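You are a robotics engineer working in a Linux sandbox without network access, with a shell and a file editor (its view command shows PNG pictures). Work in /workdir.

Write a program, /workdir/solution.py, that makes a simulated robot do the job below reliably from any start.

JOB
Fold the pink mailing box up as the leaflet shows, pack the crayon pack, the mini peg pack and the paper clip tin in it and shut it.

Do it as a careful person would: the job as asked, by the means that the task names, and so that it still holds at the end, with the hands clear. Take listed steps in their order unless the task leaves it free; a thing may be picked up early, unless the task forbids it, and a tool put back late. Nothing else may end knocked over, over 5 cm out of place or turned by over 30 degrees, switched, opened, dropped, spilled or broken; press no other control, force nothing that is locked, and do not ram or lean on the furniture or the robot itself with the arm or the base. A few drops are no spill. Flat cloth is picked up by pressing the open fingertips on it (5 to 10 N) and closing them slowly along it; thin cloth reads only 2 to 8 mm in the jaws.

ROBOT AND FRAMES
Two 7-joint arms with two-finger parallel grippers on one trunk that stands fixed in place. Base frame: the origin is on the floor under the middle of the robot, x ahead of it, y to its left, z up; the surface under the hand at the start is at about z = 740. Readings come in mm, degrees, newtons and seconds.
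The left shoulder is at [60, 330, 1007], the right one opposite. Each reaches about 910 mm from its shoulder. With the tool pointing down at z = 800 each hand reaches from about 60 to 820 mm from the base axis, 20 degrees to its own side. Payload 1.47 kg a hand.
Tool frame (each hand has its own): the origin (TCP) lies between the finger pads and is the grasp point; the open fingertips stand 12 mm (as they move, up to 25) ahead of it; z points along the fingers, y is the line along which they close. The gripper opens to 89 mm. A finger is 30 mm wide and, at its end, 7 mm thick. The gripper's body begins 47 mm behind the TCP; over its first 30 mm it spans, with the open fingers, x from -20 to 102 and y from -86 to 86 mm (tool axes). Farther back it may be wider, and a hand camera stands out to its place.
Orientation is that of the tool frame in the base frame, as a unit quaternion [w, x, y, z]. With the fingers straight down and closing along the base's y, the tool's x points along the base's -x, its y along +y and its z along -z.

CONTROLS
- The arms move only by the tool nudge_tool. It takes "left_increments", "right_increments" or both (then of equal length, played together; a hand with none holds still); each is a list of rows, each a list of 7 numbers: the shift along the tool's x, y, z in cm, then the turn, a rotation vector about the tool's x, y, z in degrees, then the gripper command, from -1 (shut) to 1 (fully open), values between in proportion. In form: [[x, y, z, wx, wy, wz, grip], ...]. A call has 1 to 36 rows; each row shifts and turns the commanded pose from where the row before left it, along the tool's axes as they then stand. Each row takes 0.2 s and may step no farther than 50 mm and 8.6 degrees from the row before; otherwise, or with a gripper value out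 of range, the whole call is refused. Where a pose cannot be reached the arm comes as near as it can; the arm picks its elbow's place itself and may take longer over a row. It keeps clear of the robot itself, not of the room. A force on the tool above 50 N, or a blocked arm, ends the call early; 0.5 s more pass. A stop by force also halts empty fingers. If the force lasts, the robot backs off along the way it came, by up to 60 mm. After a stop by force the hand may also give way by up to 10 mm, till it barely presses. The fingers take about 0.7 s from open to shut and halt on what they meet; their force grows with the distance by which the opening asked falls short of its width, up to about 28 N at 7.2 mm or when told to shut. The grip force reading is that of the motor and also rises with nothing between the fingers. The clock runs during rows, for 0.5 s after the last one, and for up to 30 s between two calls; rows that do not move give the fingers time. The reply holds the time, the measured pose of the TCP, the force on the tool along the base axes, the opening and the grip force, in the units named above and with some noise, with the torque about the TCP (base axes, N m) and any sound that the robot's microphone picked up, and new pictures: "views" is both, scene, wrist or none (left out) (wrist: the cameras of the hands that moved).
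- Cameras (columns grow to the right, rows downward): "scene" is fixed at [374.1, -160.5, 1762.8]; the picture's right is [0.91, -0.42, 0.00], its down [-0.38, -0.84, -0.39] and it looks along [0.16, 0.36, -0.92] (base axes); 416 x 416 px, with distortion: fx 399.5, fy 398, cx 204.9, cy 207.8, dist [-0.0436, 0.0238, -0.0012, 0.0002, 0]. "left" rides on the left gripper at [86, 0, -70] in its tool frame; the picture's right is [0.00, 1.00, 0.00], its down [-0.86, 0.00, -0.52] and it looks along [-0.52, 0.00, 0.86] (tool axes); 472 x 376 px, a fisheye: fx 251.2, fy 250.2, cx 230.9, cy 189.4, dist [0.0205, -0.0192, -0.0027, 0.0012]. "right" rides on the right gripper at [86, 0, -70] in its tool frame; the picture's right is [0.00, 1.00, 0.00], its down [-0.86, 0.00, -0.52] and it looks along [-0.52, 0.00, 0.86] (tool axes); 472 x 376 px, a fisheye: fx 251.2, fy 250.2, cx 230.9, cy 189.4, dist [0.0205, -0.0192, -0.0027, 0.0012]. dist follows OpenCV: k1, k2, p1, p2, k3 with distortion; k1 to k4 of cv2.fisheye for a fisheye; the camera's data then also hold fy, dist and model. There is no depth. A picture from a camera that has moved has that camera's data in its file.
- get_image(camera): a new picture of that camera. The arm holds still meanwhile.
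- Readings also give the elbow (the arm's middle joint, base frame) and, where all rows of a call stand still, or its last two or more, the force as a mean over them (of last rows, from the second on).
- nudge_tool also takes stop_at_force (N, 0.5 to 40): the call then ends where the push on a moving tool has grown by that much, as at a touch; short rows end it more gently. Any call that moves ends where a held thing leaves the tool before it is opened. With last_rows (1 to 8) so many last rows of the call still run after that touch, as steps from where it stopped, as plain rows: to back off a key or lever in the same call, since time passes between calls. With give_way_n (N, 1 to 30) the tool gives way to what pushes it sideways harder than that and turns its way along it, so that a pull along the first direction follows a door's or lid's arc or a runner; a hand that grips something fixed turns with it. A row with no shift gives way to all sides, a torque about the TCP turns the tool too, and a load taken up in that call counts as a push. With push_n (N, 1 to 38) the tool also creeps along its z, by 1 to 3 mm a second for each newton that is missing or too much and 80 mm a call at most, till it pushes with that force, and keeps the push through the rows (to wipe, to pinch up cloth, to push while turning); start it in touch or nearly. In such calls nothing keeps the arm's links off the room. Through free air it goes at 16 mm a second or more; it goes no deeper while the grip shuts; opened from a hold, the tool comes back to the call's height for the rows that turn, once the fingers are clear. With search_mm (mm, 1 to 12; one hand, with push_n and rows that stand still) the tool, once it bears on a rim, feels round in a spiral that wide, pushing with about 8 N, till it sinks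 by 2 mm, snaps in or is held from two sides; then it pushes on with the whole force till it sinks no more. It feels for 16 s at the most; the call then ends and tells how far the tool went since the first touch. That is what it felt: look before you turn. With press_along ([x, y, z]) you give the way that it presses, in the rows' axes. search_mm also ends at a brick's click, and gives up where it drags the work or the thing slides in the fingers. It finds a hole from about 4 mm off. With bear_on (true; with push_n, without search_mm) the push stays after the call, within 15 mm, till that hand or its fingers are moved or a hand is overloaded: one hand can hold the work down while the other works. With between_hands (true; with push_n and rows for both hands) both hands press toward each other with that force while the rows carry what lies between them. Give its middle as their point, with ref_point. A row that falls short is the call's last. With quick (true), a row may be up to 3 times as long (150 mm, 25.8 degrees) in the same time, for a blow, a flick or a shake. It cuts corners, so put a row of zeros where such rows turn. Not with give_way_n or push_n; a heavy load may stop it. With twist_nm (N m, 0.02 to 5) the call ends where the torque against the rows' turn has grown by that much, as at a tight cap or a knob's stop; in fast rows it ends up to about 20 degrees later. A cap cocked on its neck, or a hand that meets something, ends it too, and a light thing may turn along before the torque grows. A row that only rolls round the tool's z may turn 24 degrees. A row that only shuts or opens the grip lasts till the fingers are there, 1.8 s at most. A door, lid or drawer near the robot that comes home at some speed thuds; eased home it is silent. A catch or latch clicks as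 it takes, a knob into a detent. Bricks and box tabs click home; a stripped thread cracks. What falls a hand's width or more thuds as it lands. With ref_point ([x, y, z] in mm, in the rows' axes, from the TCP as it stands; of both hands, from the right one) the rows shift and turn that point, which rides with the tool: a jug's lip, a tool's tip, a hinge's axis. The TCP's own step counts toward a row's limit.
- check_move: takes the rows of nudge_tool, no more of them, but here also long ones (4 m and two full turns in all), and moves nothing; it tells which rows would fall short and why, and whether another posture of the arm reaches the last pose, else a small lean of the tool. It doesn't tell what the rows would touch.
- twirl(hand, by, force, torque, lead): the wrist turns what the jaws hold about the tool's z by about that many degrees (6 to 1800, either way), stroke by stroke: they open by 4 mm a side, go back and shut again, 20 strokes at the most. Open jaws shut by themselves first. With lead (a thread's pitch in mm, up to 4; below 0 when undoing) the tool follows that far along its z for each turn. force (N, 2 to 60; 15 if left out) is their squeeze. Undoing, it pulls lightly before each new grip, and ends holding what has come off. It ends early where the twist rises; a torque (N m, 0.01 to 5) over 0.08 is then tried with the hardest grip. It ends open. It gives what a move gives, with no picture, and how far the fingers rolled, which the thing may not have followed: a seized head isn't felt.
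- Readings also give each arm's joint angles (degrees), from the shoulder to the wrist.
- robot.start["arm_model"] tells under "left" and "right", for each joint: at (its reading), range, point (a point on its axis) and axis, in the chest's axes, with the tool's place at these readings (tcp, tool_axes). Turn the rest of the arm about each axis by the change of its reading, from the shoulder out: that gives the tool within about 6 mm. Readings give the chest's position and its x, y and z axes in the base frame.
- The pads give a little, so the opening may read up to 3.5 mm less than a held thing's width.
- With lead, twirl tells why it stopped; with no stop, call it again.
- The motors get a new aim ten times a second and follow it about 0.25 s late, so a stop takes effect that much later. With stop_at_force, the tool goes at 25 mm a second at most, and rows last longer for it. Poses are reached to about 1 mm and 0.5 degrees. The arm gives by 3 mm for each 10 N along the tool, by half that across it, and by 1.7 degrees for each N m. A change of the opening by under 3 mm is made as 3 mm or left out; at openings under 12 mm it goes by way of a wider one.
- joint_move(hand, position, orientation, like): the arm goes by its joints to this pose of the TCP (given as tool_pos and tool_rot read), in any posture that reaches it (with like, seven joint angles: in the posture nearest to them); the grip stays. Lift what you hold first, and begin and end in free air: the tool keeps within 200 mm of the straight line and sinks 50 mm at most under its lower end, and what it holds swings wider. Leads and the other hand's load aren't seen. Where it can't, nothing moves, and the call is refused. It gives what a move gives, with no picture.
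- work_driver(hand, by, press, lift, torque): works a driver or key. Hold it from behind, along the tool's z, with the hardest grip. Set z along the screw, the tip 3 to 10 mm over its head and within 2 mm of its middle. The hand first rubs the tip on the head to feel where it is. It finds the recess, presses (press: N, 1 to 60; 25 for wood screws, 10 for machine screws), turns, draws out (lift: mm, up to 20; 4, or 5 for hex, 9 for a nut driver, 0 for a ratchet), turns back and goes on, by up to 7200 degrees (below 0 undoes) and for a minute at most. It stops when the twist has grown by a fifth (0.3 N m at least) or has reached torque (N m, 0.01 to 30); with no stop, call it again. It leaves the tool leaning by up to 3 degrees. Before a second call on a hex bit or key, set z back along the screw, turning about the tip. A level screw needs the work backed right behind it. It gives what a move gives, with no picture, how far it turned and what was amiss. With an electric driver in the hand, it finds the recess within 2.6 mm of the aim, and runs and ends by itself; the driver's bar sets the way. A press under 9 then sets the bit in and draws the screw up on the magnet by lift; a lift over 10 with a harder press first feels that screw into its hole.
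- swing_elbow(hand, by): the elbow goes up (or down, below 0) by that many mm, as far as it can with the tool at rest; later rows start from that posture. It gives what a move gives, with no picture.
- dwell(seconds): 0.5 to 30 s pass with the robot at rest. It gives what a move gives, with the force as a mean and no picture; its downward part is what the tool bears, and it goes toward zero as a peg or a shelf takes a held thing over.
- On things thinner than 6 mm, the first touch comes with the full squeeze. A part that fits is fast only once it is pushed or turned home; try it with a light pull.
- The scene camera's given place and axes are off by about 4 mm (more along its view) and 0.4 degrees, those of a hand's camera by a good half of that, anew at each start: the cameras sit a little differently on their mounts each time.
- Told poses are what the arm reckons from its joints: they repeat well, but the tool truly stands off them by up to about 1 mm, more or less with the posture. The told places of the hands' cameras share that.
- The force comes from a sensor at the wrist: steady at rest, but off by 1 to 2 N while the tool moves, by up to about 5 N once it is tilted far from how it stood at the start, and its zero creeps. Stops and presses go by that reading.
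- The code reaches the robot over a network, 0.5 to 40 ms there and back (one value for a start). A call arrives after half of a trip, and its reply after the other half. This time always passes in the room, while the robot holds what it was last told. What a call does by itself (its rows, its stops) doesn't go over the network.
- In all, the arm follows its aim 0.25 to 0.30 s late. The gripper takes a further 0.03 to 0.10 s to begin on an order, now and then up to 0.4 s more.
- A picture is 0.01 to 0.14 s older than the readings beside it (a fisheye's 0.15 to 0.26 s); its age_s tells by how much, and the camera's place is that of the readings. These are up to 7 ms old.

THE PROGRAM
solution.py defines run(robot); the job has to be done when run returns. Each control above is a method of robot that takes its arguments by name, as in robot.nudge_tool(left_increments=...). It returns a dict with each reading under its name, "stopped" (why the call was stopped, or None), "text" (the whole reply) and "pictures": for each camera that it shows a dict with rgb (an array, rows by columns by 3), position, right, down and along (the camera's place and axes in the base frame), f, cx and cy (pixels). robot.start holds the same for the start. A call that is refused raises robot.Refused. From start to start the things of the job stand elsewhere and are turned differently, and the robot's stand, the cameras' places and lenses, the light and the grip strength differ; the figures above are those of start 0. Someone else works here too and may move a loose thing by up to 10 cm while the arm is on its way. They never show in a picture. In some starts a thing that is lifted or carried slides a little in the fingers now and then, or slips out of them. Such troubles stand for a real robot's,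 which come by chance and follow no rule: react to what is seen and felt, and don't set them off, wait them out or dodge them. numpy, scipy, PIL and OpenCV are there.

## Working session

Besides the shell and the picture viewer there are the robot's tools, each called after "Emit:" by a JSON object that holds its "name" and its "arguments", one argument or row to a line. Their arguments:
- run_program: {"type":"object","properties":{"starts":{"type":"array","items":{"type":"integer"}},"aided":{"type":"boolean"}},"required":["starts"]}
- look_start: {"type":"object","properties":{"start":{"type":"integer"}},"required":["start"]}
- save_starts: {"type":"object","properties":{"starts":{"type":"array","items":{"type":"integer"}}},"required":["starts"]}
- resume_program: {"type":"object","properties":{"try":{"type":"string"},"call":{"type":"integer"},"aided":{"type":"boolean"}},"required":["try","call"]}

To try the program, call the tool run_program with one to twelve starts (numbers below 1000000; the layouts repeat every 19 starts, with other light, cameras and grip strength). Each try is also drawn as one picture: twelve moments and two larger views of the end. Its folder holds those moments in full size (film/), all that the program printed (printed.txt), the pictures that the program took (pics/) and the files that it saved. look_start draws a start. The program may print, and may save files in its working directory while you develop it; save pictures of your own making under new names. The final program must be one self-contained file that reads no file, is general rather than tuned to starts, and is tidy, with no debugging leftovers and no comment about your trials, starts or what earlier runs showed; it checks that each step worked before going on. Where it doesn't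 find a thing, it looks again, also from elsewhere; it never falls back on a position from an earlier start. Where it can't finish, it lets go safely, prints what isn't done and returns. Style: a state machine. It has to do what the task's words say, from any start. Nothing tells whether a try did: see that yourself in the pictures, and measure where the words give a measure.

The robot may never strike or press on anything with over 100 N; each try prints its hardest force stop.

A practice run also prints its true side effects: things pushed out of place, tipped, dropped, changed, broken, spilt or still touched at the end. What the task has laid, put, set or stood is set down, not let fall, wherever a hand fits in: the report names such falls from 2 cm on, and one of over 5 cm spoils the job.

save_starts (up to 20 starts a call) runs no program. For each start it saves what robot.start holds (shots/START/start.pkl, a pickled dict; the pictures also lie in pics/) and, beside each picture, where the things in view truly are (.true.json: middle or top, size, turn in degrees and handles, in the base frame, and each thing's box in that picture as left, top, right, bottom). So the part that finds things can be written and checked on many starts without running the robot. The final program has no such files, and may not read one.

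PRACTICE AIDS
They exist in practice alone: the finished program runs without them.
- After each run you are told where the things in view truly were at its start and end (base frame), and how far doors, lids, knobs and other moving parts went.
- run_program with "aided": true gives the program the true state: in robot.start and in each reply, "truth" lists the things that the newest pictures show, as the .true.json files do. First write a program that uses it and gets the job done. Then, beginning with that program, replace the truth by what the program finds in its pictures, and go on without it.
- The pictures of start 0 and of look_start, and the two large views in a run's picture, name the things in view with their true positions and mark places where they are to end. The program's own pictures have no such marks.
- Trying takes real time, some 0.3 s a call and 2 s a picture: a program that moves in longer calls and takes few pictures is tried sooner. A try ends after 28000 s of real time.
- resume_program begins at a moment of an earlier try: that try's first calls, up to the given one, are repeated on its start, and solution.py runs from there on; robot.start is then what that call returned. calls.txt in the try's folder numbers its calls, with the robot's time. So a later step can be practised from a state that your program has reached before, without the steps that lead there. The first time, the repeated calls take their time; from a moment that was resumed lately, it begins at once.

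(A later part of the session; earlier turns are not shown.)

View /workdir/v/a.png

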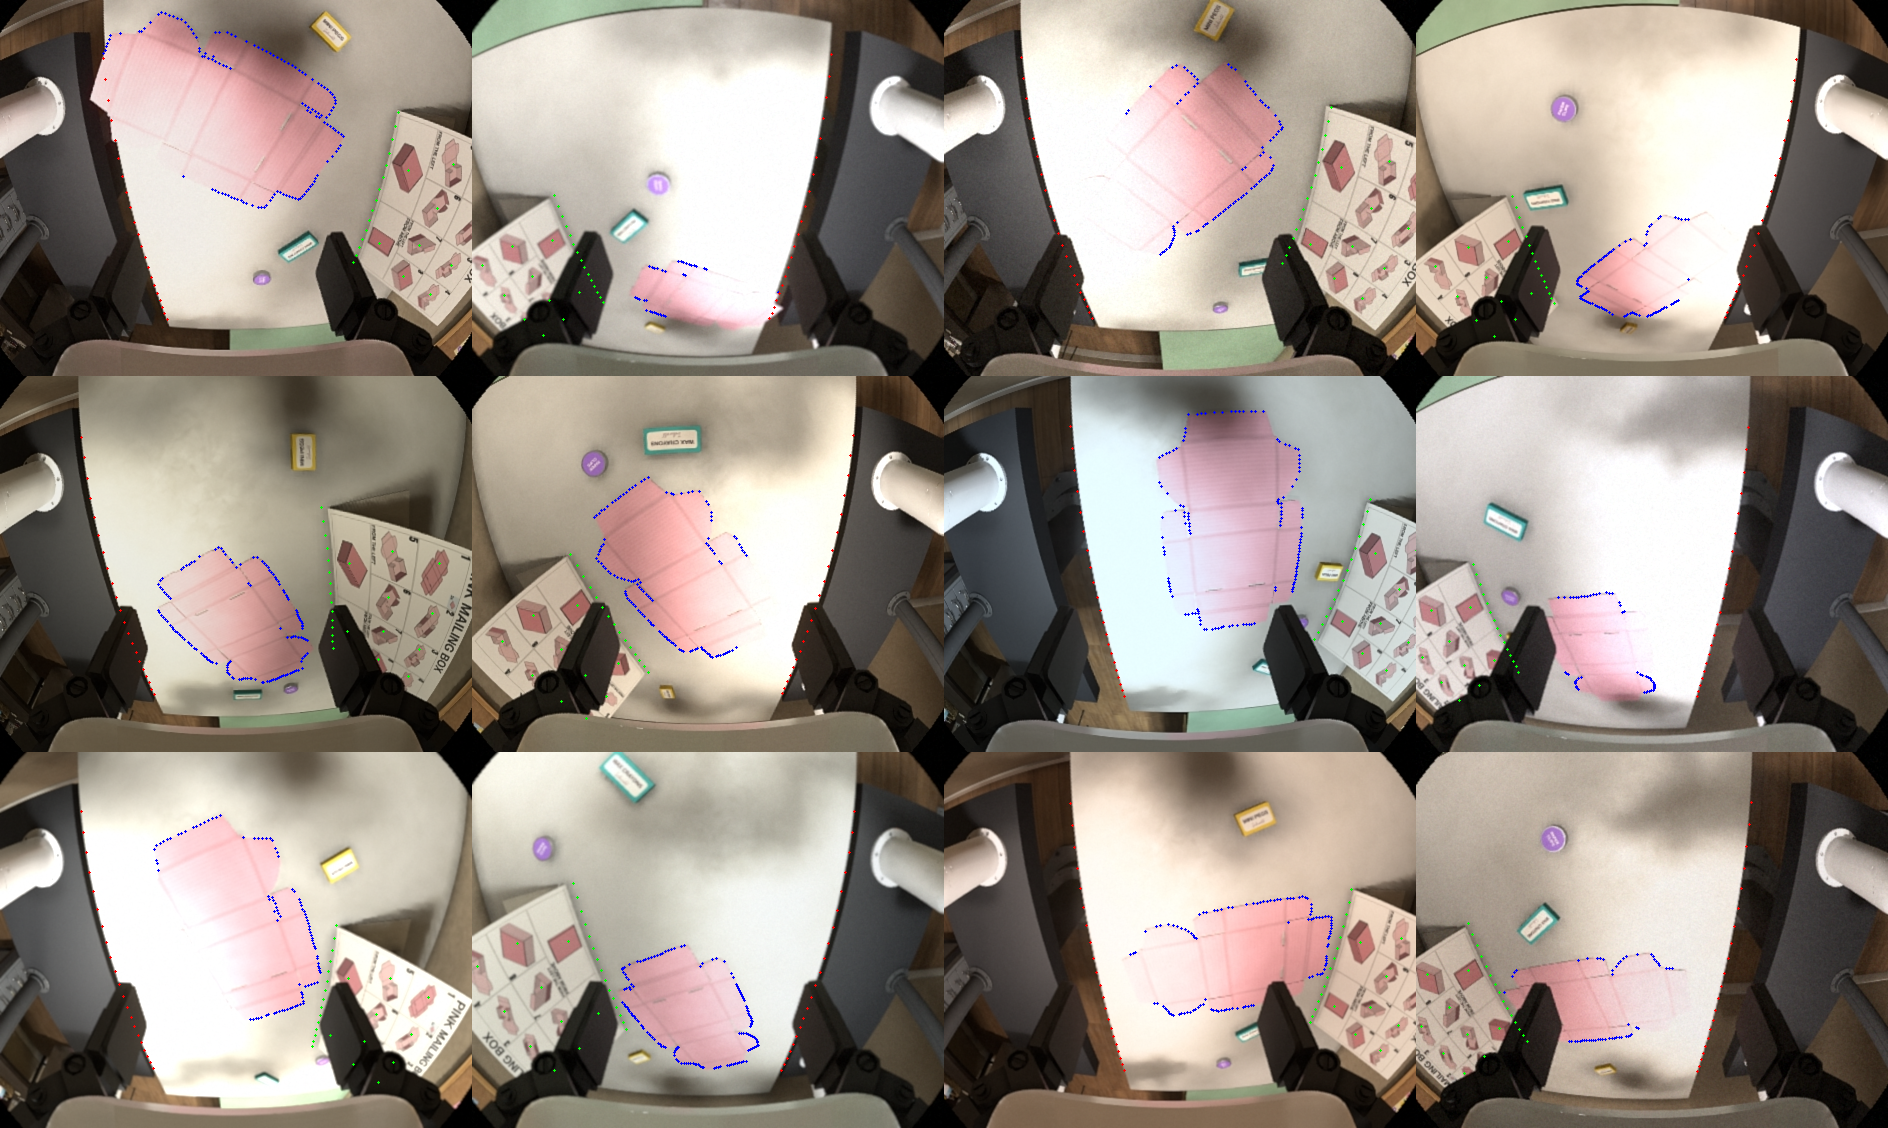

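```bash
cd /workdir; ls; ls src dev; cat src/a_head.py src/b_model.py
```

```text
__pycache__
dev
pics
runs
shots
solution.py
src
start0
v
dev:
cam.py
clear.py
e10.py
e11.py
e12.py
e13.py
e14.py
e15.py
e16.py
e17.py
e7.py
e8.py
e9.py
fold2.py
kin.py
lib0.py
lib1.py
lib2.py
lid.py
mk.sh
old
util.py
vt.py
vt1.py

src:
a_head.py
b_model.py
c_vision.py
"""Fold the pink mailing box as its leaflet shows, pack three things in it and shut it.

Lengths are in mm, angles in degrees, forces in newtons. In the box's own frame the origin lies on
the table under the middle of the bottom, x points to the front wall, y across the box and z up.
The box is first dragged to a work place where its front points to the robot's right, so that the
right hand works at the front and the left hand at the lid. One hand always holds the card down
while the other one folds; creases are bent past their aim, because the card springs back.
"""
import cv2
import numpy as np
from scipy.optimize import least_squares
from scipy.spatial.transform import Rotation

TABLE = 740.0
EX, EY, EZ = np.eye(3)
OTHER = {'left': 'right', 'right': 'left'}
SIDE = {'left': 1, 'right': -1}
FRONT_HAND, BACK_HAND = 'right', 'left'
WORK_ANGLE = -90.0


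class Trouble(Exception):
    """A step did not work; it may be tried again."""


# ------------------------------------------------------------------------------------- geometry

def vec(*values):
    return np.array(values, float)


def sin(angle):
    return np.sin(np.radians(angle))


def cos(angle):
    return np.cos(np.radians(angle))


def wrap(angle, period=360):
    return (angle + period / 2) % period - period / 2


def length(vector):
    return np.linalg.norm(vector, axis=-1)


def heading(angle):
    return vec(cos(angle), sin(angle), 0)


def azimuth(vector):
    return float(np.degrees(np.arctan2(vector[1], vector[0])))


def turn(rotation_vector):
    return Rotation.from_rotvec(np.radians(rotation_vector)).as_matrix()


def turn_between(first, second):
    """The rotation vector from one orientation to another, in the axes of the first."""
    return np.degrees(Rotation.from_matrix(first.T @ second).as_rotvec())


def downward(roll, toward=0.0, lean=0.0):
    """A tool that points down with its camera at azimuth `roll`, its wrist leaning `toward`."""
    return turn(lean * heading(toward + 90)) @ turn(roll * EZ) @ np.diag([1.0, -1.0, -1.0])


def lean_and_roll(rot):
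    """Splits a downward tool's orientation into a lean (rotation vector) and a roll."""
    axis = np.cross(EZ, -rot[:, 2])
    lean = axis / (length(axis) + 1e-12) * np.degrees(np.arctan2(length(axis), -rot[2, 2]))
    return lean, azimuth(turn(-lean) @ rot[:, 0])


def steps(first, last, size):
    """Even steps of at most `size` from `first` (left out) to `last`."""
    return np.linspace(first, last, int(np.ceil(abs(last - first) / size - 1e-9)) + 1)[1:]


def grid(xs, ys, z):
    x, y = np.meshgrid(xs, ys, indexing='ij')
    return np.stack([x, y, np.full(x.shape, float(z))], -1)


class Frame:
    """A place and a heading on the table."""

    def __init__(self, x, y, angle):
        self.origin, self.angle, self.axes = vec(x, y, TABLE), float(angle), turn(angle * EZ)

    def world(self, points):
        return np.asarray(points, float) @ self.axes.T + self.origin

    def local(self, points):
        return (np.asarray(points, float) - self.origin) @ self.axes

    def moved(self, x, y, angle=0.0):
        return Frame(self.origin[0] + x, self.origin[1] + y, self.angle + angle)

    def pose(self, point, rot, spot=(0, 0, 0)):
        """The tool pose that puts `spot` (tool axes) at `point`, both `point` and `rot` local."""
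        return self.world(vec(*point) - rot @ vec(*spot)), self.axes @ rot


# --------------------------------------------------------------------------------------- models

CARD = 3.0
HALF_DEPTH, HALF_WIDTH = 66.5, 86.5
WALL, LID, FLAP, WING = 53.5, 122.0, 45.0, 44.6
EAR_HINGE, WING_HINGE = 63.5, 81.4
RIM = WALL + CARD


class Panel:
    """One panel of the blank: its outline as it lies flat, and the crease that joins its parent."""

    def __init__(self, parent, hinge, out, outline):
        self.parent, self.hinge, self.out = parent, vec(*hinge, CARD / 2), vec(*out, 0)
        self.outline = np.array([(x, y, CARD / 2) for x, y in outline])
        self.reach = float(np.max((self.outline - self.hinge) @ self.out))
        self.low, self.high = self.outline.min(0) - CARD / 2 * EZ, self.outline.max(0) + CARD / 2 * EZ
        points, normals = [], []
        for start, end in zip(self.outline, np.roll(self.outline, -1, 0)):
            count = int(round(length(end - start) / 7))
            normal = np.cross(end - start, EZ) / length(end - start)
            normal *= np.sign(normal @ (start - self.outline.mean(0)))
            points += [start + (end - start) * (i + 0.5) / count for i in range(count)]
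            normals += [normal] * count
        self.points, self.normals = np.array(points), np.array(normals)
        self.cut = ~self.on_crease(self.points) if parent else np.zeros(len(points), bool)

    def on_crease(self, points):
        return np.abs((points - self.hinge) @ self.out) < 0.6

    def ray(self, angle):
        """The direction from the crease to the free edge, at this fold angle."""
        return self.out * cos(angle) + EZ * sin(angle)


def side(sign):
    return 'side%+d' % sign


def ear(end, sign):
    return '%s ear%+d' % ('front' if end > 0 else 'back', sign)


def wing(sign):
    return 'wing%+d' % sign


def make_panels():
    def strip(parent, start, end, width, end_width):
        outline = [(start, width), (end, end_width), (end, -end_width), (start, -width)]
        return Panel(parent, (start, 0), (np.sign(end - start), 0), outline)

    panels = {'bottom': strip(None, -HALF_DEPTH, HALF_DEPTH, HALF_WIDTH, HALF_WIDTH),
              'front wall': strip('bottom', HALF_DEPTH, 120, 86.5, 86.5),
              'wall top': strip('front wall', 120, 126.5, 84, 84),
              'inner wall': strip('wall top', 126.5, 178, 83, 80),
              'back wall': strip('bottom', -HALF_DEPTH, -120, 86.5, 86.5),
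              'lid': strip('back wall', -120, -242, WING_HINGE, WING_HINGE),
              'flap': strip('lid', -242, -242 - FLAP, 80, 70)}
    side_shape = [(-EAR_HINGE, HALF_WIDTH), (-EAR_HINGE, 138), (EAR_HINGE, 138), (EAR_HINGE, HALF_WIDTH)]
    ear_shape = [(EAR_HINGE, 89.5), (EAR_HINGE, 136.5), (105, 136.5), (122, 127), (122, 89.5)]
    wing_shape = [(-124, WING_HINGE), (-127, 92), (-133, 101), (-145, 112), (-160, 120), (-175, 126),
                  (-220, 126), (-235, WING_HINGE)]
    for s in (1, -1):
        panels[side(s)] = Panel('bottom', (0, s * HALF_WIDTH), (0, s), [(x, s * y) for x, y in side_shape])
        panels[wing(s)] = Panel('lid', (0, s * WING_HINGE), (0, s), [(x, s * y) for x, y in wing_shape])
        for e in (1, -1):
            panels[ear(e, s)] = Panel(side(s), (e * EAR_HINGE, 0), (e, 0), [(e * x, s * y) for x, y in ear_shape])
    for panel in panels.values():
        if panel.parent:
            panels[panel.parent].cut &= ~panel.on_crease(panels[panel.parent].points)
    return panels


PANELS = make_panels()
BLANK_MIDDLE = vec(-55, 0, 0)


def family(name):
    """A panel and all that hang on it."""
    return [name] + [n for child, panel in PANELS.items() if panel.parent == name for n in family(child)]


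def place_panels(frame, angles):
    """For each panel, the rotation and shift that take its flat outline to where it is now."""
    places = {'bottom': (frame.axes, frame.origin)}
    for name, panel in PANELS.items():
        if panel.parent:
            rot, shift = places[panel.parent]
            if angles.get(name):
                folded = rot @ turn(angles[name] * np.cross(panel.out, EZ))
                rot, shift = folded, shift + (rot - folded) @ panel.hinge
            places[name] = rot, shift
    return places


def tip(width):
    """How far the fingertips stand ahead of the TCP at this opening."""
    return float(np.interp(width, [0, 11, 22, 45, 67, 89], [24.4, 25, 25.1, 23.4, 19.5, 12.2]))


def hand_blocks(width):
    """The hand's outline as blocks in tool axes: (lower corner, upper corner) each."""
    half, end, knuckle = width / 2, tip(width), np.interp(width, [0, 44, 89], [53, 71, 86])
    link = (knuckle + half + 12) / 2
    return np.array([[(-15, half, end - 55), (15, half + 11.5, end)],
                     [(-15, -half - 11.5, end - 55), (15, -half, end)],
                     [(-13, half, -45), (13, link, -28)],
                     [(-13, -link, -45), (13, -half, -28)],
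                     [(-13, -knuckle, -62), (13, knuckle, -45)],
                     [(-22, -51, -100), (31, 51, -45)],
                     [(-36, -46, -155), (36, 46, -100)],
                     [(-56, -17, -118), (-30, 17, -82)],
                     [(-42, -42, -292), (42, 42, -155)],
                     [(36, -6, -125), (80, 6, -88)],
                     [(76, -17, -98), (110, 17, -66)]], float)


def hand_corners(position, rot, width):
    """Points all over the hand, in the base frame."""
    points = [np.stack(np.meshgrid(*[np.linspace(a, b, int((b - a) / 30) + 2) for a, b in block.T]), -1)
              .reshape(-1, 3) for block in hand_blocks(width)]
    return np.vstack(points) @ rot.T + position


def hand_gap(first, second):
    """The least distance between two hands, each given as (position, orientation, opening)."""
    gaps = []
    for one, (position, rot, width) in ((first, second), (second, first)):
        points, blocks = ((hand_corners(*one) - position) @ rot)[:, None], hand_blocks(width)
        outside = np.maximum(blocks[:, 0] - points, points - blocks[:, 1])
        gaps.append((length(np.maximum(outside, 0)) + np.minimum(outside.max(2), 0)).min())
    return min(gaps)


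def reach_left(hand, position, rot):
    """How much farther from its shoulder the arm could take this pose."""
    wrist = position - 247 * rot[:, 2] - vec(60, 330 * SIDE[hand], 1007)
    aside = length(wrist - (wrist @ rot[:, 2]) * rot[:, 2])
    return 649 - np.hypot(aside - 76, wrist @ rot[:, 2])


def blocked(eye, points, blocks):
    """Which sight lines from `eye` to `points` pass one of the blocks (rot, shift, low, high)."""
    hit = np.zeros(len(points), bool)
    for rot, shift, low, high in blocks:
        start, way = (eye - shift) @ rot, (points - eye) @ rot + 1e-9
        near, far = (low - start) / way, (high - start) / way
        enter, leave = np.minimum(near, far).max(1), np.maximum(near, far).min(1)
        hit |= (enter < leave) & (leave > 0) & (enter < 1)
    return hit


class Thing:
    """A thing to pack: its top's size, its colour, and its place in the box (x, y, heading)."""

    def __init__(self, name, size, colour, berth):
        self.name, self.size, self.colour, self.berth = name, size, colour, berth
        self.round = size[0] == size[1]
        self.radius = size[0] / 2 if self.round else np.hypot(*size) / 2
        self.frame = None


THING_HEIGHT = 16.0

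# The leaflet is a board that leans back; its pink drawings lie at (across, up the slope) on it.
LEAFLET_WIDTH, LEAFLET_SLOPE, LEAFLET_DEPTH = 420.0, 54.0, 195.0
LEAFLET_DRAWINGS = [(-100, 52), (105, 48), (-153, 142), (-52, 142), (48, 142), (153, 145),
                    (-157, 228), (-55, 235), (50, 235), (155, 235)]
```

```bash
cd /workdir; cat src/c_vision.py
```

```text
# --------------------------------------------------------------------------------------- vision

def pink(r, g, b):
    return np.minimum(r + b - 2 * g, 4 * (r - b) + 0.2)


def teal(r, g, b):
    return np.minimum(g - r, 1.5 * (b - r))


def yellow(r, g, b):
    return np.minimum(g - b, r - b)


def purple(r, g, b):
    return np.minimum(b - g, 2 * (b - r))


class Camera:
    """What is learnt about a hand's camera: its colour cast and how it sits on its mount."""

    def __init__(self):
        self.white = None
        self.mount = np.zeros(6)


class Picture:
    """A fisheye picture, with the hands that stand in its way."""

    def __init__(self, data, camera, hands):
        self.data, self.camera = data, camera
        self.eye = vec(*data['position'])
        self.axes = np.array([data['right'], data['down'], data['along']], float)
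        self.rgb = cv2.GaussianBlur(np.asarray(data['rgb'], np.float32), (0, 0), 0.6)
        self.blocks = [(rot, position, low - 4, high + 4) for position, rot, width in hands
                       for low, high in hand_blocks(width)[:9 if length(position - self.eye) < 115 else None]]
        self.bright = self.rgb.mean(2)
        if camera.white is None:
            plain = self.rgb[(self.bright > 90) & (self.rgb.max(2) < 245)]
            camera.white = np.median(plain / plain.mean(1, keepdims=True), 0).astype(np.float32)
        red, green, blue = np.moveaxis(self.rgb, 2, 0)
        self.card = (red + blue - 2 * green) / (cv2.GaussianBlur(self.bright, (0, 0), 5) + 15)

    def colour(self, measure):
        """A colour measure of each pixel, whatever the light."""
        balanced = self.rgb / self.camera.white
        return measure(*np.moveaxis(balanced / (balanced.mean(2, keepdims=True) + 15), 2, 0))

    def project(self, points, mount=None):
        mount = self.camera.mount if mount is None else mount
        rays = (points - self.eye) @ self.axes.T - mount[:3]
        rays = rays - np.cross(np.radians(mount[3:]), rays)
        radius = length(rays[..., :2]) + 1e-9
        angle = np.minimum(np.arctan2(radius, rays[..., 2]), 1.4)
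        bent = angle * np.polyval(list(self.data['dist'])[::-1] + [1], angle ** 2)
        focal, centre = vec(self.data['f'], self.data['fy']), vec(self.data['cx'], self.data['cy'])
        return rays[..., :2] * (bent / radius)[..., None] * focal + centre

    def shows(self, points, margin=2):
        """Which points lie inside the picture with no hand before them."""
        flat = points.reshape(-1, 3)
        pixels = self.project(flat)
        seen = ((pixels >= margin) & (pixels < vec(*self.bright.shape[::-1]) - 1 - margin)).all(1)
        seen &= length(pixels - vec(self.data['cx'], self.data['cy'])) < self.data['f'] - margin
        seen[seen] = ~blocked(self.eye, flat[seen], self.blocks)
        return seen.reshape(points.shape[:-1])

    def read(self, image, points):
        return read_pixels(image, self.project(points))


def read_pixels(image, pixels):
    pixels = np.asarray(pixels, np.float32)
    rows = pixels.reshape(len(pixels), -1, 2)
    values = cv2.remap(image, rows, None, cv2.INTER_LINEAR, borderMode=cv2.BORDER_REPLICATE)
    return values.reshape(pixels.shape[:-1])


def find_blank(pictures):
    """Where the flat blank matches the pink on the table best."""
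    cell = 5.0
    xs, ys = np.arange(-100, 1150, cell), np.arange(-750, 750, cell)
    table = grid(xs, ys, TABLE + CARD)
    votes, weights = np.zeros(table.shape[:2]), np.zeros(table.shape[:2])
    for picture in pictures:
        colour, bright = picture.read(picture.colour(pink), table), picture.read(picture.bright, table)
        vote = np.clip((colour - 0.1) / 0.07, -1, 1)
        vote[(bright > 235) & (vote < 0)] = 0
        vote[bright < 30] = -0.3
        weight = picture.shows(table) * (300 / length(table - picture.eye)) ** 2
        votes, weights = votes + vote * weight, weights + weight
    evidence = (votes / (weights + 0.03)).astype(np.float32)
    best = (0.0, None)
    for angle in range(-180, 180, 3):
        shape = np.zeros((111, 111), np.uint8)
        for panel in PANELS.values():
            corners = ((panel.outline - BLANK_MIDDLE) @ turn(angle * EZ).T)[:, 1::-1] / cell + 55
            cv2.fillPoly(shape, [np.round(corners * 16).astype(np.int32)], 1, shift=4)
        pattern = (2.0 * shape - cv2.dilate(shape, np.ones((9, 9), np.uint8))).astype(np.float32)
        match = cv2.matchTemplate(evidence, pattern, cv2.TM_CCORR) / np.abs(pattern).sum()
        i, j = np.unravel_index(match.argmax(), match.shape)
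        if match[i, j] > best[0]:
            origin = Frame(xs[i + 55], ys[j + 55], angle).world(-BLANK_MIDDLE)
            best = match[i, j], Frame(*origin[:2], angle)
    return best[1] if best[0] > 0.35 else None


def card_edges(picture, places, names):
    """The points of these panels' edges where the picture should show the pink end.

    Gives each point's panel, its flat place, its pixel and the picture's direction out of the pink.
    """
    blocks = {name: (*places[name], PANELS[name].low, PANELS[name].high) for name in PANELS}
    owners, flats, pixels, normals = [], [], [], []
    for name in names:
        panel, (rot, shift) = PANELS[name], places[name]
        eye = (picture.eye - shift) @ rot
        flat = panel.points + np.sign(eye[2] - CARD / 2) * CARD / 2 * EZ
        sight = (eye - flat) / length(eye - flat)[:, None]
        facing = np.abs(sight[:, 2])
        depth = (2.5 / np.maximum(facing, 0.2))[:, None] * panel.normals
        edge, inner, outer = (p @ rot.T + shift for p in (flat, flat - depth, flat + depth))
        others = [block for other, block in blocks.items() if other != name]
        rim = panel.cut & ((sight * panel.normals).sum(1) > 0.5)
        use = (facing > 0.12) & picture.shows(edge, 6) & ~blocked(picture.eye, inner, others)
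        beyond = np.where(rim[:, None], edge + 2 * sight @ rot.T, outer - 150 * sight @ rot.T)
        use &= ~blocked(picture.eye, beyond, others)
        pixel = picture.project(edge)
        along = picture.project(edge + np.cross(panel.normals, EZ) @ rot.T) - pixel
        normal = along[:, ::-1] * [1, -1] / (length(along)[:, None] + 1e-9)
        normal *= np.sign((normal * (picture.project(outer) - pixel)).sum(1))[:, None]
        owners += [name] * int(use.sum())
        flats.append(flat[use])
        pixels.append(pixel[use])
        normals.append(normal[use])
    return np.array(owners), np.vstack(flats), np.vstack(pixels), np.vstack(normals)


def pink_drop(picture, pixels, normals, offsets):
    """How much the pink fades across each edge point, at these offsets along its normal."""
    across = normals[:, None, None] * offsets[:, None, None]
    along = (normals[:, ::-1] * [1, -1])[:, None, None] * np.arange(-2, 3)[:, None]
    middle, half = pixels[:, None, None] + across + along, 1.3 * normals[:, None, None]
    return (read_pixels(picture.card, middle - half) - read_pixels(picture.card, middle + half)).mean(2)


def match_edges(picture, places, names, search):
    """Finds the edges in the picture, within `search` mm of where they are expected."""
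    owners, flats, pixels, normals = card_edges(picture, places, names)
    if len(owners) == 0:
        return owners, flats, pixels, normals
    span = max(2.5, search * picture.data['f'] / length(places['bottom'][1] - picture.eye))
    offsets = np.arange(-np.ceil(span), np.ceil(span) + 0.1, 0.5)
    drop = pink_drop(picture, pixels, normals, offsets)
    best = np.clip((drop * (1 - 0.3 * (offsets / span) ** 2)).argmax(1), 1, len(offsets) - 2)
    before, peak, after = (drop[np.arange(len(best)), best + k] for k in (-1, 0, 1))
    good = (peak > 0.05) & (peak >= before) & (peak > after)
    found = offsets[best] + 0.25 * (before - after) / np.minimum(before - 2 * peak + after, -1e-6)
    return owners[good], flats[good], (pixels + normals * found[:, None])[good], normals[good]


def fit_box(pictures, frame, angles, names, free=(), cameras=(), searches=(8, 4, 2)):
    """Fits the box's place, the `free` creases and the `cameras`' mounts to the panels' edges.

    Gives the frame, the angles and the number of edge points that agree with them.
    """
    spread = vec(10, 10, 4, *[6] * len(free), *[2, 2, 2, 0.25, 0.25, 0.25] * len(cameras))

    def unpack(values):
        changed = {**angles, **{name: angles.get(name, 0) + values[3 + i] for i, name in enumerate(free)}}
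        return frame.moved(*values[:3]), changed, dict(zip(cameras, values[3 + len(free):].reshape(-1, 6)))

    def misses(values):
        moved, changed, mounts = unpack(values)
        places, parts = place_panels(moved, changed), []
        for picture, (owners, flats, pixels, normals) in zip(pictures, matches):
            points = np.zeros_like(flats)
            for name in set(owners):
                points[owners == name] = flats[owners == name] @ places[name][0].T + places[name][1]
            parts.append(((picture.project(points, mounts.get(picture.camera)) - pixels) * normals).sum(1))
        return np.concatenate(parts + [values / spread])

    values = np.concatenate([np.zeros(3 + len(free))] + [camera.mount for camera in cameras])
    for search in searches:
        matches = [match_edges(p, place_panels(*unpack(values)[:2]), names, search) for p in pictures]
        values = least_squares(misses, values, loss='cauchy', f_scale=search / 3, x_scale=spread, max_nfev=15).x
        for camera, mount in unpack(values)[2].items():
            camera.mount = mount
    return (*unpack(values)[:2], int((np.abs(misses(values)[:-len(values)]) < 1.2).sum()))


def crease_angle(picture, frame, angles, name, low=0, high=110):
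    """The fold angle at which a panel's edges stand out best, and how strongly they do."""
    def strength(angle):
        _, _, pixels, normals = card_edges(picture, place_panels(frame, {**angles, name: angle}), family(name))
        if len(pixels) == 0:
            return 0.0
        drops = pink_drop(picture, pixels, normals, vec(-1, 0, 1)).mean(1)
        return np.clip(drops, -0.2, 0.2).sum() / (len(drops) + 5)

    candidates = np.arange(low, high + 1, 2.0)
    strengths = [strength(angle) for angle in candidates]
    return float(candidates[np.argmax(strengths)]), max(strengths)


def find_thing(picture, thing, around, span, floor=0.0):
    """Looks for a thing's top within `span` of a point; gives its frame and how well it matches."""
    cell = 1.0 if span < 200 else 3.0
    xs, ys = (np.arange(c - span, c + span, cell) for c in around[:2])
    top = grid(xs, ys, TABLE + floor + THING_HEIGHT)
    evidence = np.clip(picture.read(picture.colour(thing.colour), top) / 0.12 - 1.3, -1, 1).astype(np.float32)
    evidence[~picture.shows(top)] = 0
    size = int((thing.radius + 8) / cell)
    spots = grid(*[np.arange(-size, size + 1) * cell] * 2, 0)
    best = (0.0, None)
    for angle in [0] if thing.round else np.arange(0, 180, 2 * cell):
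        local = np.abs(spots @ turn(angle * EZ))[..., :2]
        outside = length(local) - thing.radius if thing.round else (local - vec(*thing.size) / 2).max(-1)
        if thing.round:
            coloured, plain = (outside < -4) & (outside > -10), (outside > -1) & (outside < 6)
        else:
            coloured, plain = (outside < 0) & (outside > -5), (outside < -6) & (outside > -12)
        pattern = (coloured / coloured.sum() - plain / plain.sum()).astype(np.float32) / 2
        match = cv2.matchTemplate(evidence, pattern, cv2.TM_CCORR)
        i, j = np.unravel_index(match.argmax(), match.shape)
        if match[i, j] > best[0]:
            best = float(match[i, j]), Frame(xs[i + size], ys[j + size], angle)
    return best[1], best[0]


def find_leaflet(pictures, box):
    """The frame at the middle of the leaflet's foot, its x pointing away from the robot."""
    drawings = np.array(LEAFLET_DRAWINGS, float)
    gaps = np.array([(x, y) for x in (-104, 0, 104) for y in (100, 190)] + [(x, 50) for x in (-180, -15, 45, 170)])
    across, up = np.vstack([drawings, gaps]).T
    spots = np.stack([up * cos(LEAFLET_SLOPE), -across, up * sin(LEAFLET_SLOPE)], -1)
    weights = np.r_[np.full(len(drawings), 1 / len(drawings)), np.full(len(gaps), -1 / len(gaps))]
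    images = [cv2.GaussianBlur(np.clip(p.colour(pink), 0, 0.3) * (p.bright > 45), (0, 0), 2.5) for p in pictures]
    best = (0.0, None)
    for xs, ys, angles in ((np.arange(-250, 251, 12), np.arange(-400, 401, 12), range(-40, 41, 4)),
                           (np.arange(-15, 16, 3), np.arange(-15, 16, 3), range(-4, 5))):
        middle = best[1] or Frame(780, 50, 0)
        feet = (grid(xs, ys, 0) + middle.origin).reshape(-1, 1, 3)
        for angle in middle.angle + np.array(angles):
            points = feet + spots @ turn(angle * EZ).T
            score = sum(p.read(image, points) @ weights for p, image in zip(pictures, images)) / len(pictures)
            if score.max() > best[0]:
                best = score.max(), Frame(*feet[score.argmax(), 0, :2], angle)
    return best[1], best[0]


def find_table_edge(pictures):
    """The frame on the table's near edge, its x pointing onto the table."""
    xs, ys = np.arange(100, 420, 2.0), np.arange(-400, 401, 10.0)
    table = grid(xs, ys, TABLE)
    rise = np.zeros((len(xs) - 4, len(ys)))
    for picture in pictures:
        level, seen = np.log(picture.read(picture.bright, table) + 20), picture.shows(table)
        rise += np.clip(level[4:] - level[:-4], 0, 0.8) * seen[4:] * seen[:-4]
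    best = (0.0, None)
    for angle in np.arange(-20, 20.1, 0.5):
        rows = np.arange(len(rise))[:, None] - np.round(ys * np.tan(np.radians(angle)) / 2).astype(int)
        score = (rise[np.clip(rows, 0, len(rise) - 1), np.arange(len(ys))] * (rows >= 0)).mean(1)
        if score.max() > best[0]:
            best = score.max(), Frame(xs[score.argmax() + 2], 0, angle)
    return best[1], best[0]
```

```bash
cd /workdir; cat dev/lib2.py; cat dev/clear.py
```

```text
import numpy as np, cv2, json, time
from scipy.spatial.transform import Rotation as Rot
np.set_printoptions(precision=1, suppress=True, linewidth=200)
EX,EY,EZ=np.eye(3)
TABLE=740.
OTHER={'left':'right','right':'left'}
SIDE={'left':1,'right':-1}
def V(*a): return np.array(a,float)
def unit(v):
    v=np.array(v,float); return v/np.linalg.norm(v)
def sind(a): return np.sin(np.radians(a))
def cosd(a): return np.cos(np.radians(a))
def wrap(a): return (a+180)%360-180
def az_of(v): return float(np.degrees(np.arctan2(v[1],v[0])))
def q2R(q): return Rot.from_quat([q[1],q[2],q[3],q[0]]).as_matrix()
def R2q(R):
    q=Rot.from_matrix(R).as_quat(); return [float(q[3]),float(q[0]),float(q[1]),float(q[2])]
def rv(axis,deg): return Rot.from_rotvec(unit(axis)*np.radians(deg)).as_matrix()
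def down(phi): return rv(EZ,phi)@np.diag([1.,-1,-1])
def lean(R,az,deg): return rv([-sind(az),cosd(az),0],deg)@R
def split(R):
    """lean (rotation vector, degrees) and heading of a downward tool"""
    ax=np.cross(EZ,-R[:,2]); s=np.linalg.norm(ax)
    sw=ax/s*np.degrees(np.arctan2(s,-R[2,2])) if s>1e-9 else np.zeros(3)
    return sw,az_of(Rot.from_rotvec(-sw,degrees=True).apply(R[:,0]))
def tipz(w): return float(np.interp(w,[0,11,22,45,67,89],[24.4,25,25.1,23.4,19.5,12.2]))
def gcmd(w): return float(np.clip(w/44.5-1,-1,1))
class Frame:
    def __init__(s,xy,theta,m=1):
        s.c=V(xy[0],xy[1],TABLE); s.theta=theta; s.m=m; s.B=rv(EZ,theta)@np.diag([1.,m,1])
    def pose(s,p,R,off=(0,0,0)):
        return s.c+s.B@(V(*p)-R@V(*off)),s.B@R@np.diag([1.,s.m,1])
    def local(s,P,Q,off=(0,0,0)):
        return s.B.T@(P+Q@(V(*off)*[1,s.m,1])-s.c)
class Bot:
    def __init__(s,robot):
        s.r=robot; s.last=robot.start; s.truth={}
        s.w={h:(0. if robot.start[h+'_width']<4 else robot.start[h+'_width']) for h in OTHER}
        s.take(robot.start); s.cmd={h:s.pose(h) for h in OTHER}; s.n=0
    def take(s,rep):
        if 'left_tool_pos' in rep: s.last=rep
        for t in rep.get('truth',[]) or []: s.truth[t['name'].replace('pink mailing box ','')]=t
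        snd=[l for l in rep['text'].split('\n') if any(k in l.lower() for k in ('sound','heard','click','thud'))]
        if snd: print('   SOUND',[l[:150] for l in snd],[k for k in rep if 'soun' in k])
        return rep
    def pose(s,h): return np.array(s.last[h+'_tool_pos'],float), q2R(s.last[h+'_tool_rot'])
    def force(s,h): return np.array(s.last[h+'_contact_force'],float)
    def expand(s,h,way,step,ang):
        p,R=s.cmd[h]; g=s.w[h]; out=[]
        for w in way:
            p1=p if w[0] is None else np.array(w[0],float); R1=R if w[1] is None else w[1]
            if len(w)>2 and w[2] is not None: g=w[2]
            r=Rot.from_matrix(R.T@R1).as_rotvec(degrees=True)
            n=max(1,int(np.ceil(max(np.linalg.norm(p1-p)/step,np.linalg.norm(r)/ang)-1e-6)))
            for i in range(1,n+1): out.append((p+(p1-p)*i/n,R@Rot.from_rotvec(r*i/n,degrees=True).as_matrix(),g))
            p,R=p1,R1
        return out
    def play(s,tracks,**kw):
        n=max(len(t) for t in tracks.values())
        tracks={h:t+[t[-1]]*(n-len(t)) for h,t in tracks.items()}
        args={}
        for h,t in tracks.items():
            p,R=s.cmd[h]; rows=[]
            for p1,R1,g in t[:36]:
                rows.append([float(x) for x in [*(R.T@(p1-p)/10),*Rot.from_matrix(R.T@R1).as_rotvec(degrees=True),gcmd(g)]]); p,R=p1,R1
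            args[h+'_increments']=rows; s.cmd[h]=(p,R); s.w[h]=g
        rep=s.take(s.r.nudge_tool(**args,**kw)); s.n+=1
        why=rep['stopped']; done=36
        for h in tracks:
            p,R=s.pose(h); e=np.linalg.norm(s.cmd[h][0]-p); er=np.degrees(Rot.from_matrix(R.T@s.cmd[h][1]).magnitude())
            if why or 'push_n' in kw or 'give_way_n' in kw: s.cmd[h]=(p,R)
            elif (e>2 or er>1.) and np.linalg.norm(s.force(h))<2.5:
                if e>20 or er>3: print('   OFF',h,round(e,1),round(er,1),rep['text'].split('clock')[0][:300])
                s.cmd[h]=(p,R)
        if why:
            if 'as was asked' not in why and 'left the tool' not in why: print('   STOP',why)
            if 'left the tool' not in why: return rep
            done=int(why.split('row ')[1].split()[0])-1
        if done<n: return s.play({h:s.expand(h,t[done:],48,8.4) for h,t in tracks.items()},**kw)
        return rep
    def go(s,h,way,step=40.,ang=8.,**kw): return s.play({h:s.expand(h,way,step,ang)},**kw)
    def both(s,ways,step=40.,ang=8.,**kw): return s.play({h:s.expand(h,w,step,ang) for h,w in ways.items()},**kw)
    def route(s,h,P,Q,w=None,z=110):
        """waypoints: up, across (rolling the way the wrist's range allows), to above P"""
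        p,R=s.cmd[h]; top=TABLE+z; way=[]
        if p[2]<top:
            p=V(p[0],p[1],top); way.append((p,R))
        P=V(P[0],P[1],max(P[2],top)); sg=-SIDE[h]; sh=V(60,330*SIDE[h],0)
        (l0,f0),(l1,f1)=split(R),split(Q); a0,a1=az_of(p-sh),az_of(P-sh)
        j=s.last[h+'_joint angles'][6]; j0=j+wrap(sg*(a0-f0)-j); j1=wrap(sg*(a1-f1))
        df=a1-a0-sg*(j1-j0)
        n=max(1,int(np.ceil(max(np.linalg.norm(P-p)/45,np.hypot(df,np.linalg.norm(l1-l0))/7.8))))
        for t in np.arange(1,n+1)/n:
            way.append((p+(P-p)*t,Rot.from_rotvec(l0+(l1-l0)*t,degrees=True).as_matrix()@down(f0+df*t),w))
        return way
    def travel(s,h,P,Q,w=None,z=110,to=None):
        way=s.route(h,P,Q,w,z)
        if to is not None: way.append((P+EZ*to,Q))
        return s.go(h,way,step=48,ang=8.4)
    def jmove(s,h,p,R,like=None):
        kw={} if like is None else {'like':[float(x) for x in like]}
        rep=s.take(s.r.joint_move(hand=h,position=[float(x) for x in p],orientation=R2q(R),**kw)); s.n+=1
        s.cmd[h]=s.pose(h)
        if rep['stopped']: print('   STOP',rep['stopped'])
        return rep
    def pic(s,cam):
        rep=s.take(s.r.get_image(camera=cam)); s.n+=1; return rep['pictures'][cam]
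    def dwell(s,t):
        s.take(s.r.dwell(seconds=t)); s.n+=1
    def angles(s):
        ab=lambda n:''.join(w[0] for w in n.split()).upper()
        return ' '.join('%s=%.0f'%(ab(t['name'][17:]),t['now']) for t in sorted(s.last.get('truth',[]),key=lambda t:t['name']) if 'now' in t and abs(t['now'])>=1.5)
    def J(s,h): print('   J',h,[int(x) for x in s.last[h+'_joint angles']])
def hand_boxes(w):
    k=np.interp(w,[0,44,89],[53,71,86]); t=tipz(w)
    B=[(-15,15,w/2,w/2+11.5,t-55,t),(-15,15,-w/2-11.5,-w/2,t-55,t),(-13,13,-k,k,-62,-40),(-13,13,-(k+w/2+12)/2,(k+w/2+12)/2,-45,-28),
       (-22,31,-51,51,-100,-45),(-36,36,-46,46,-155,-100),(-56,-30,-17,17,-118,-82),(76,110,-17,17,-98,-66),(36,80,-6,6,-125,-88),(-39,39,-39,39,-292,-155)]
    return np.array(B,float).reshape(-1,3,2)
def hand_points(w):
    return np.vstack([np.stack(np.meshgrid(*[np.linspace(a,b,int((b-a)/14)+2) for a,b in box]),-1).reshape(-1,3) for box in hand_boxes(w)])
def hand_gap(A,B):
    out=[]
    for (p,R,w),(p2,R2,w2) in ((A,B),(B,A)):
        X=(hand_points(w)@R.T+p-p2)@R2; bx=hand_boxes(w2)
        d=np.maximum(bx[None,:,:,0]-X[:,None],X[:,None]-bx[None,:,:,1])
        d=np.linalg.norm(np.maximum(d,0),axis=2)+np.minimum(d.max(2),0)
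        out.append((d.min(),int(d.min(0).argmin())))
    return min(o[0] for o in out),out[1][1],out[0][1]
_play=Bot.play
def _checked(s,tracks,**kw):
    if len(tracks)==1:
        (h,t),=tracks.items(); o=OTHER[h]; B=s.pose(o)+(s.w[o],)
        near=[x for x in t[::2]+t[-1:] if np.linalg.norm(x[0]-B[0])<260]
        if near:
            g=min(hand_gap(x,B) for x in near)
            if g[0]<12: print('   GAP',h,round(g[0]),g[1:])
    return _play(s,tracks,**kw)
Bot.play=_checked
def tab(s):
    f,w,i=[s.truth[n]['now'] for n in ('front wall','wall top','inner wall')]
    return 'tab %.1f %.1f (%.1f %.1f %.1f)'%(66.5+53.5*cosd(f)+6.5*cosd(f+w)+55*cosd(f+w+i),1.5+53.5*sind(f)+6.5*sind(f+w)+55*sind(f+w+i),f,w,i)
```

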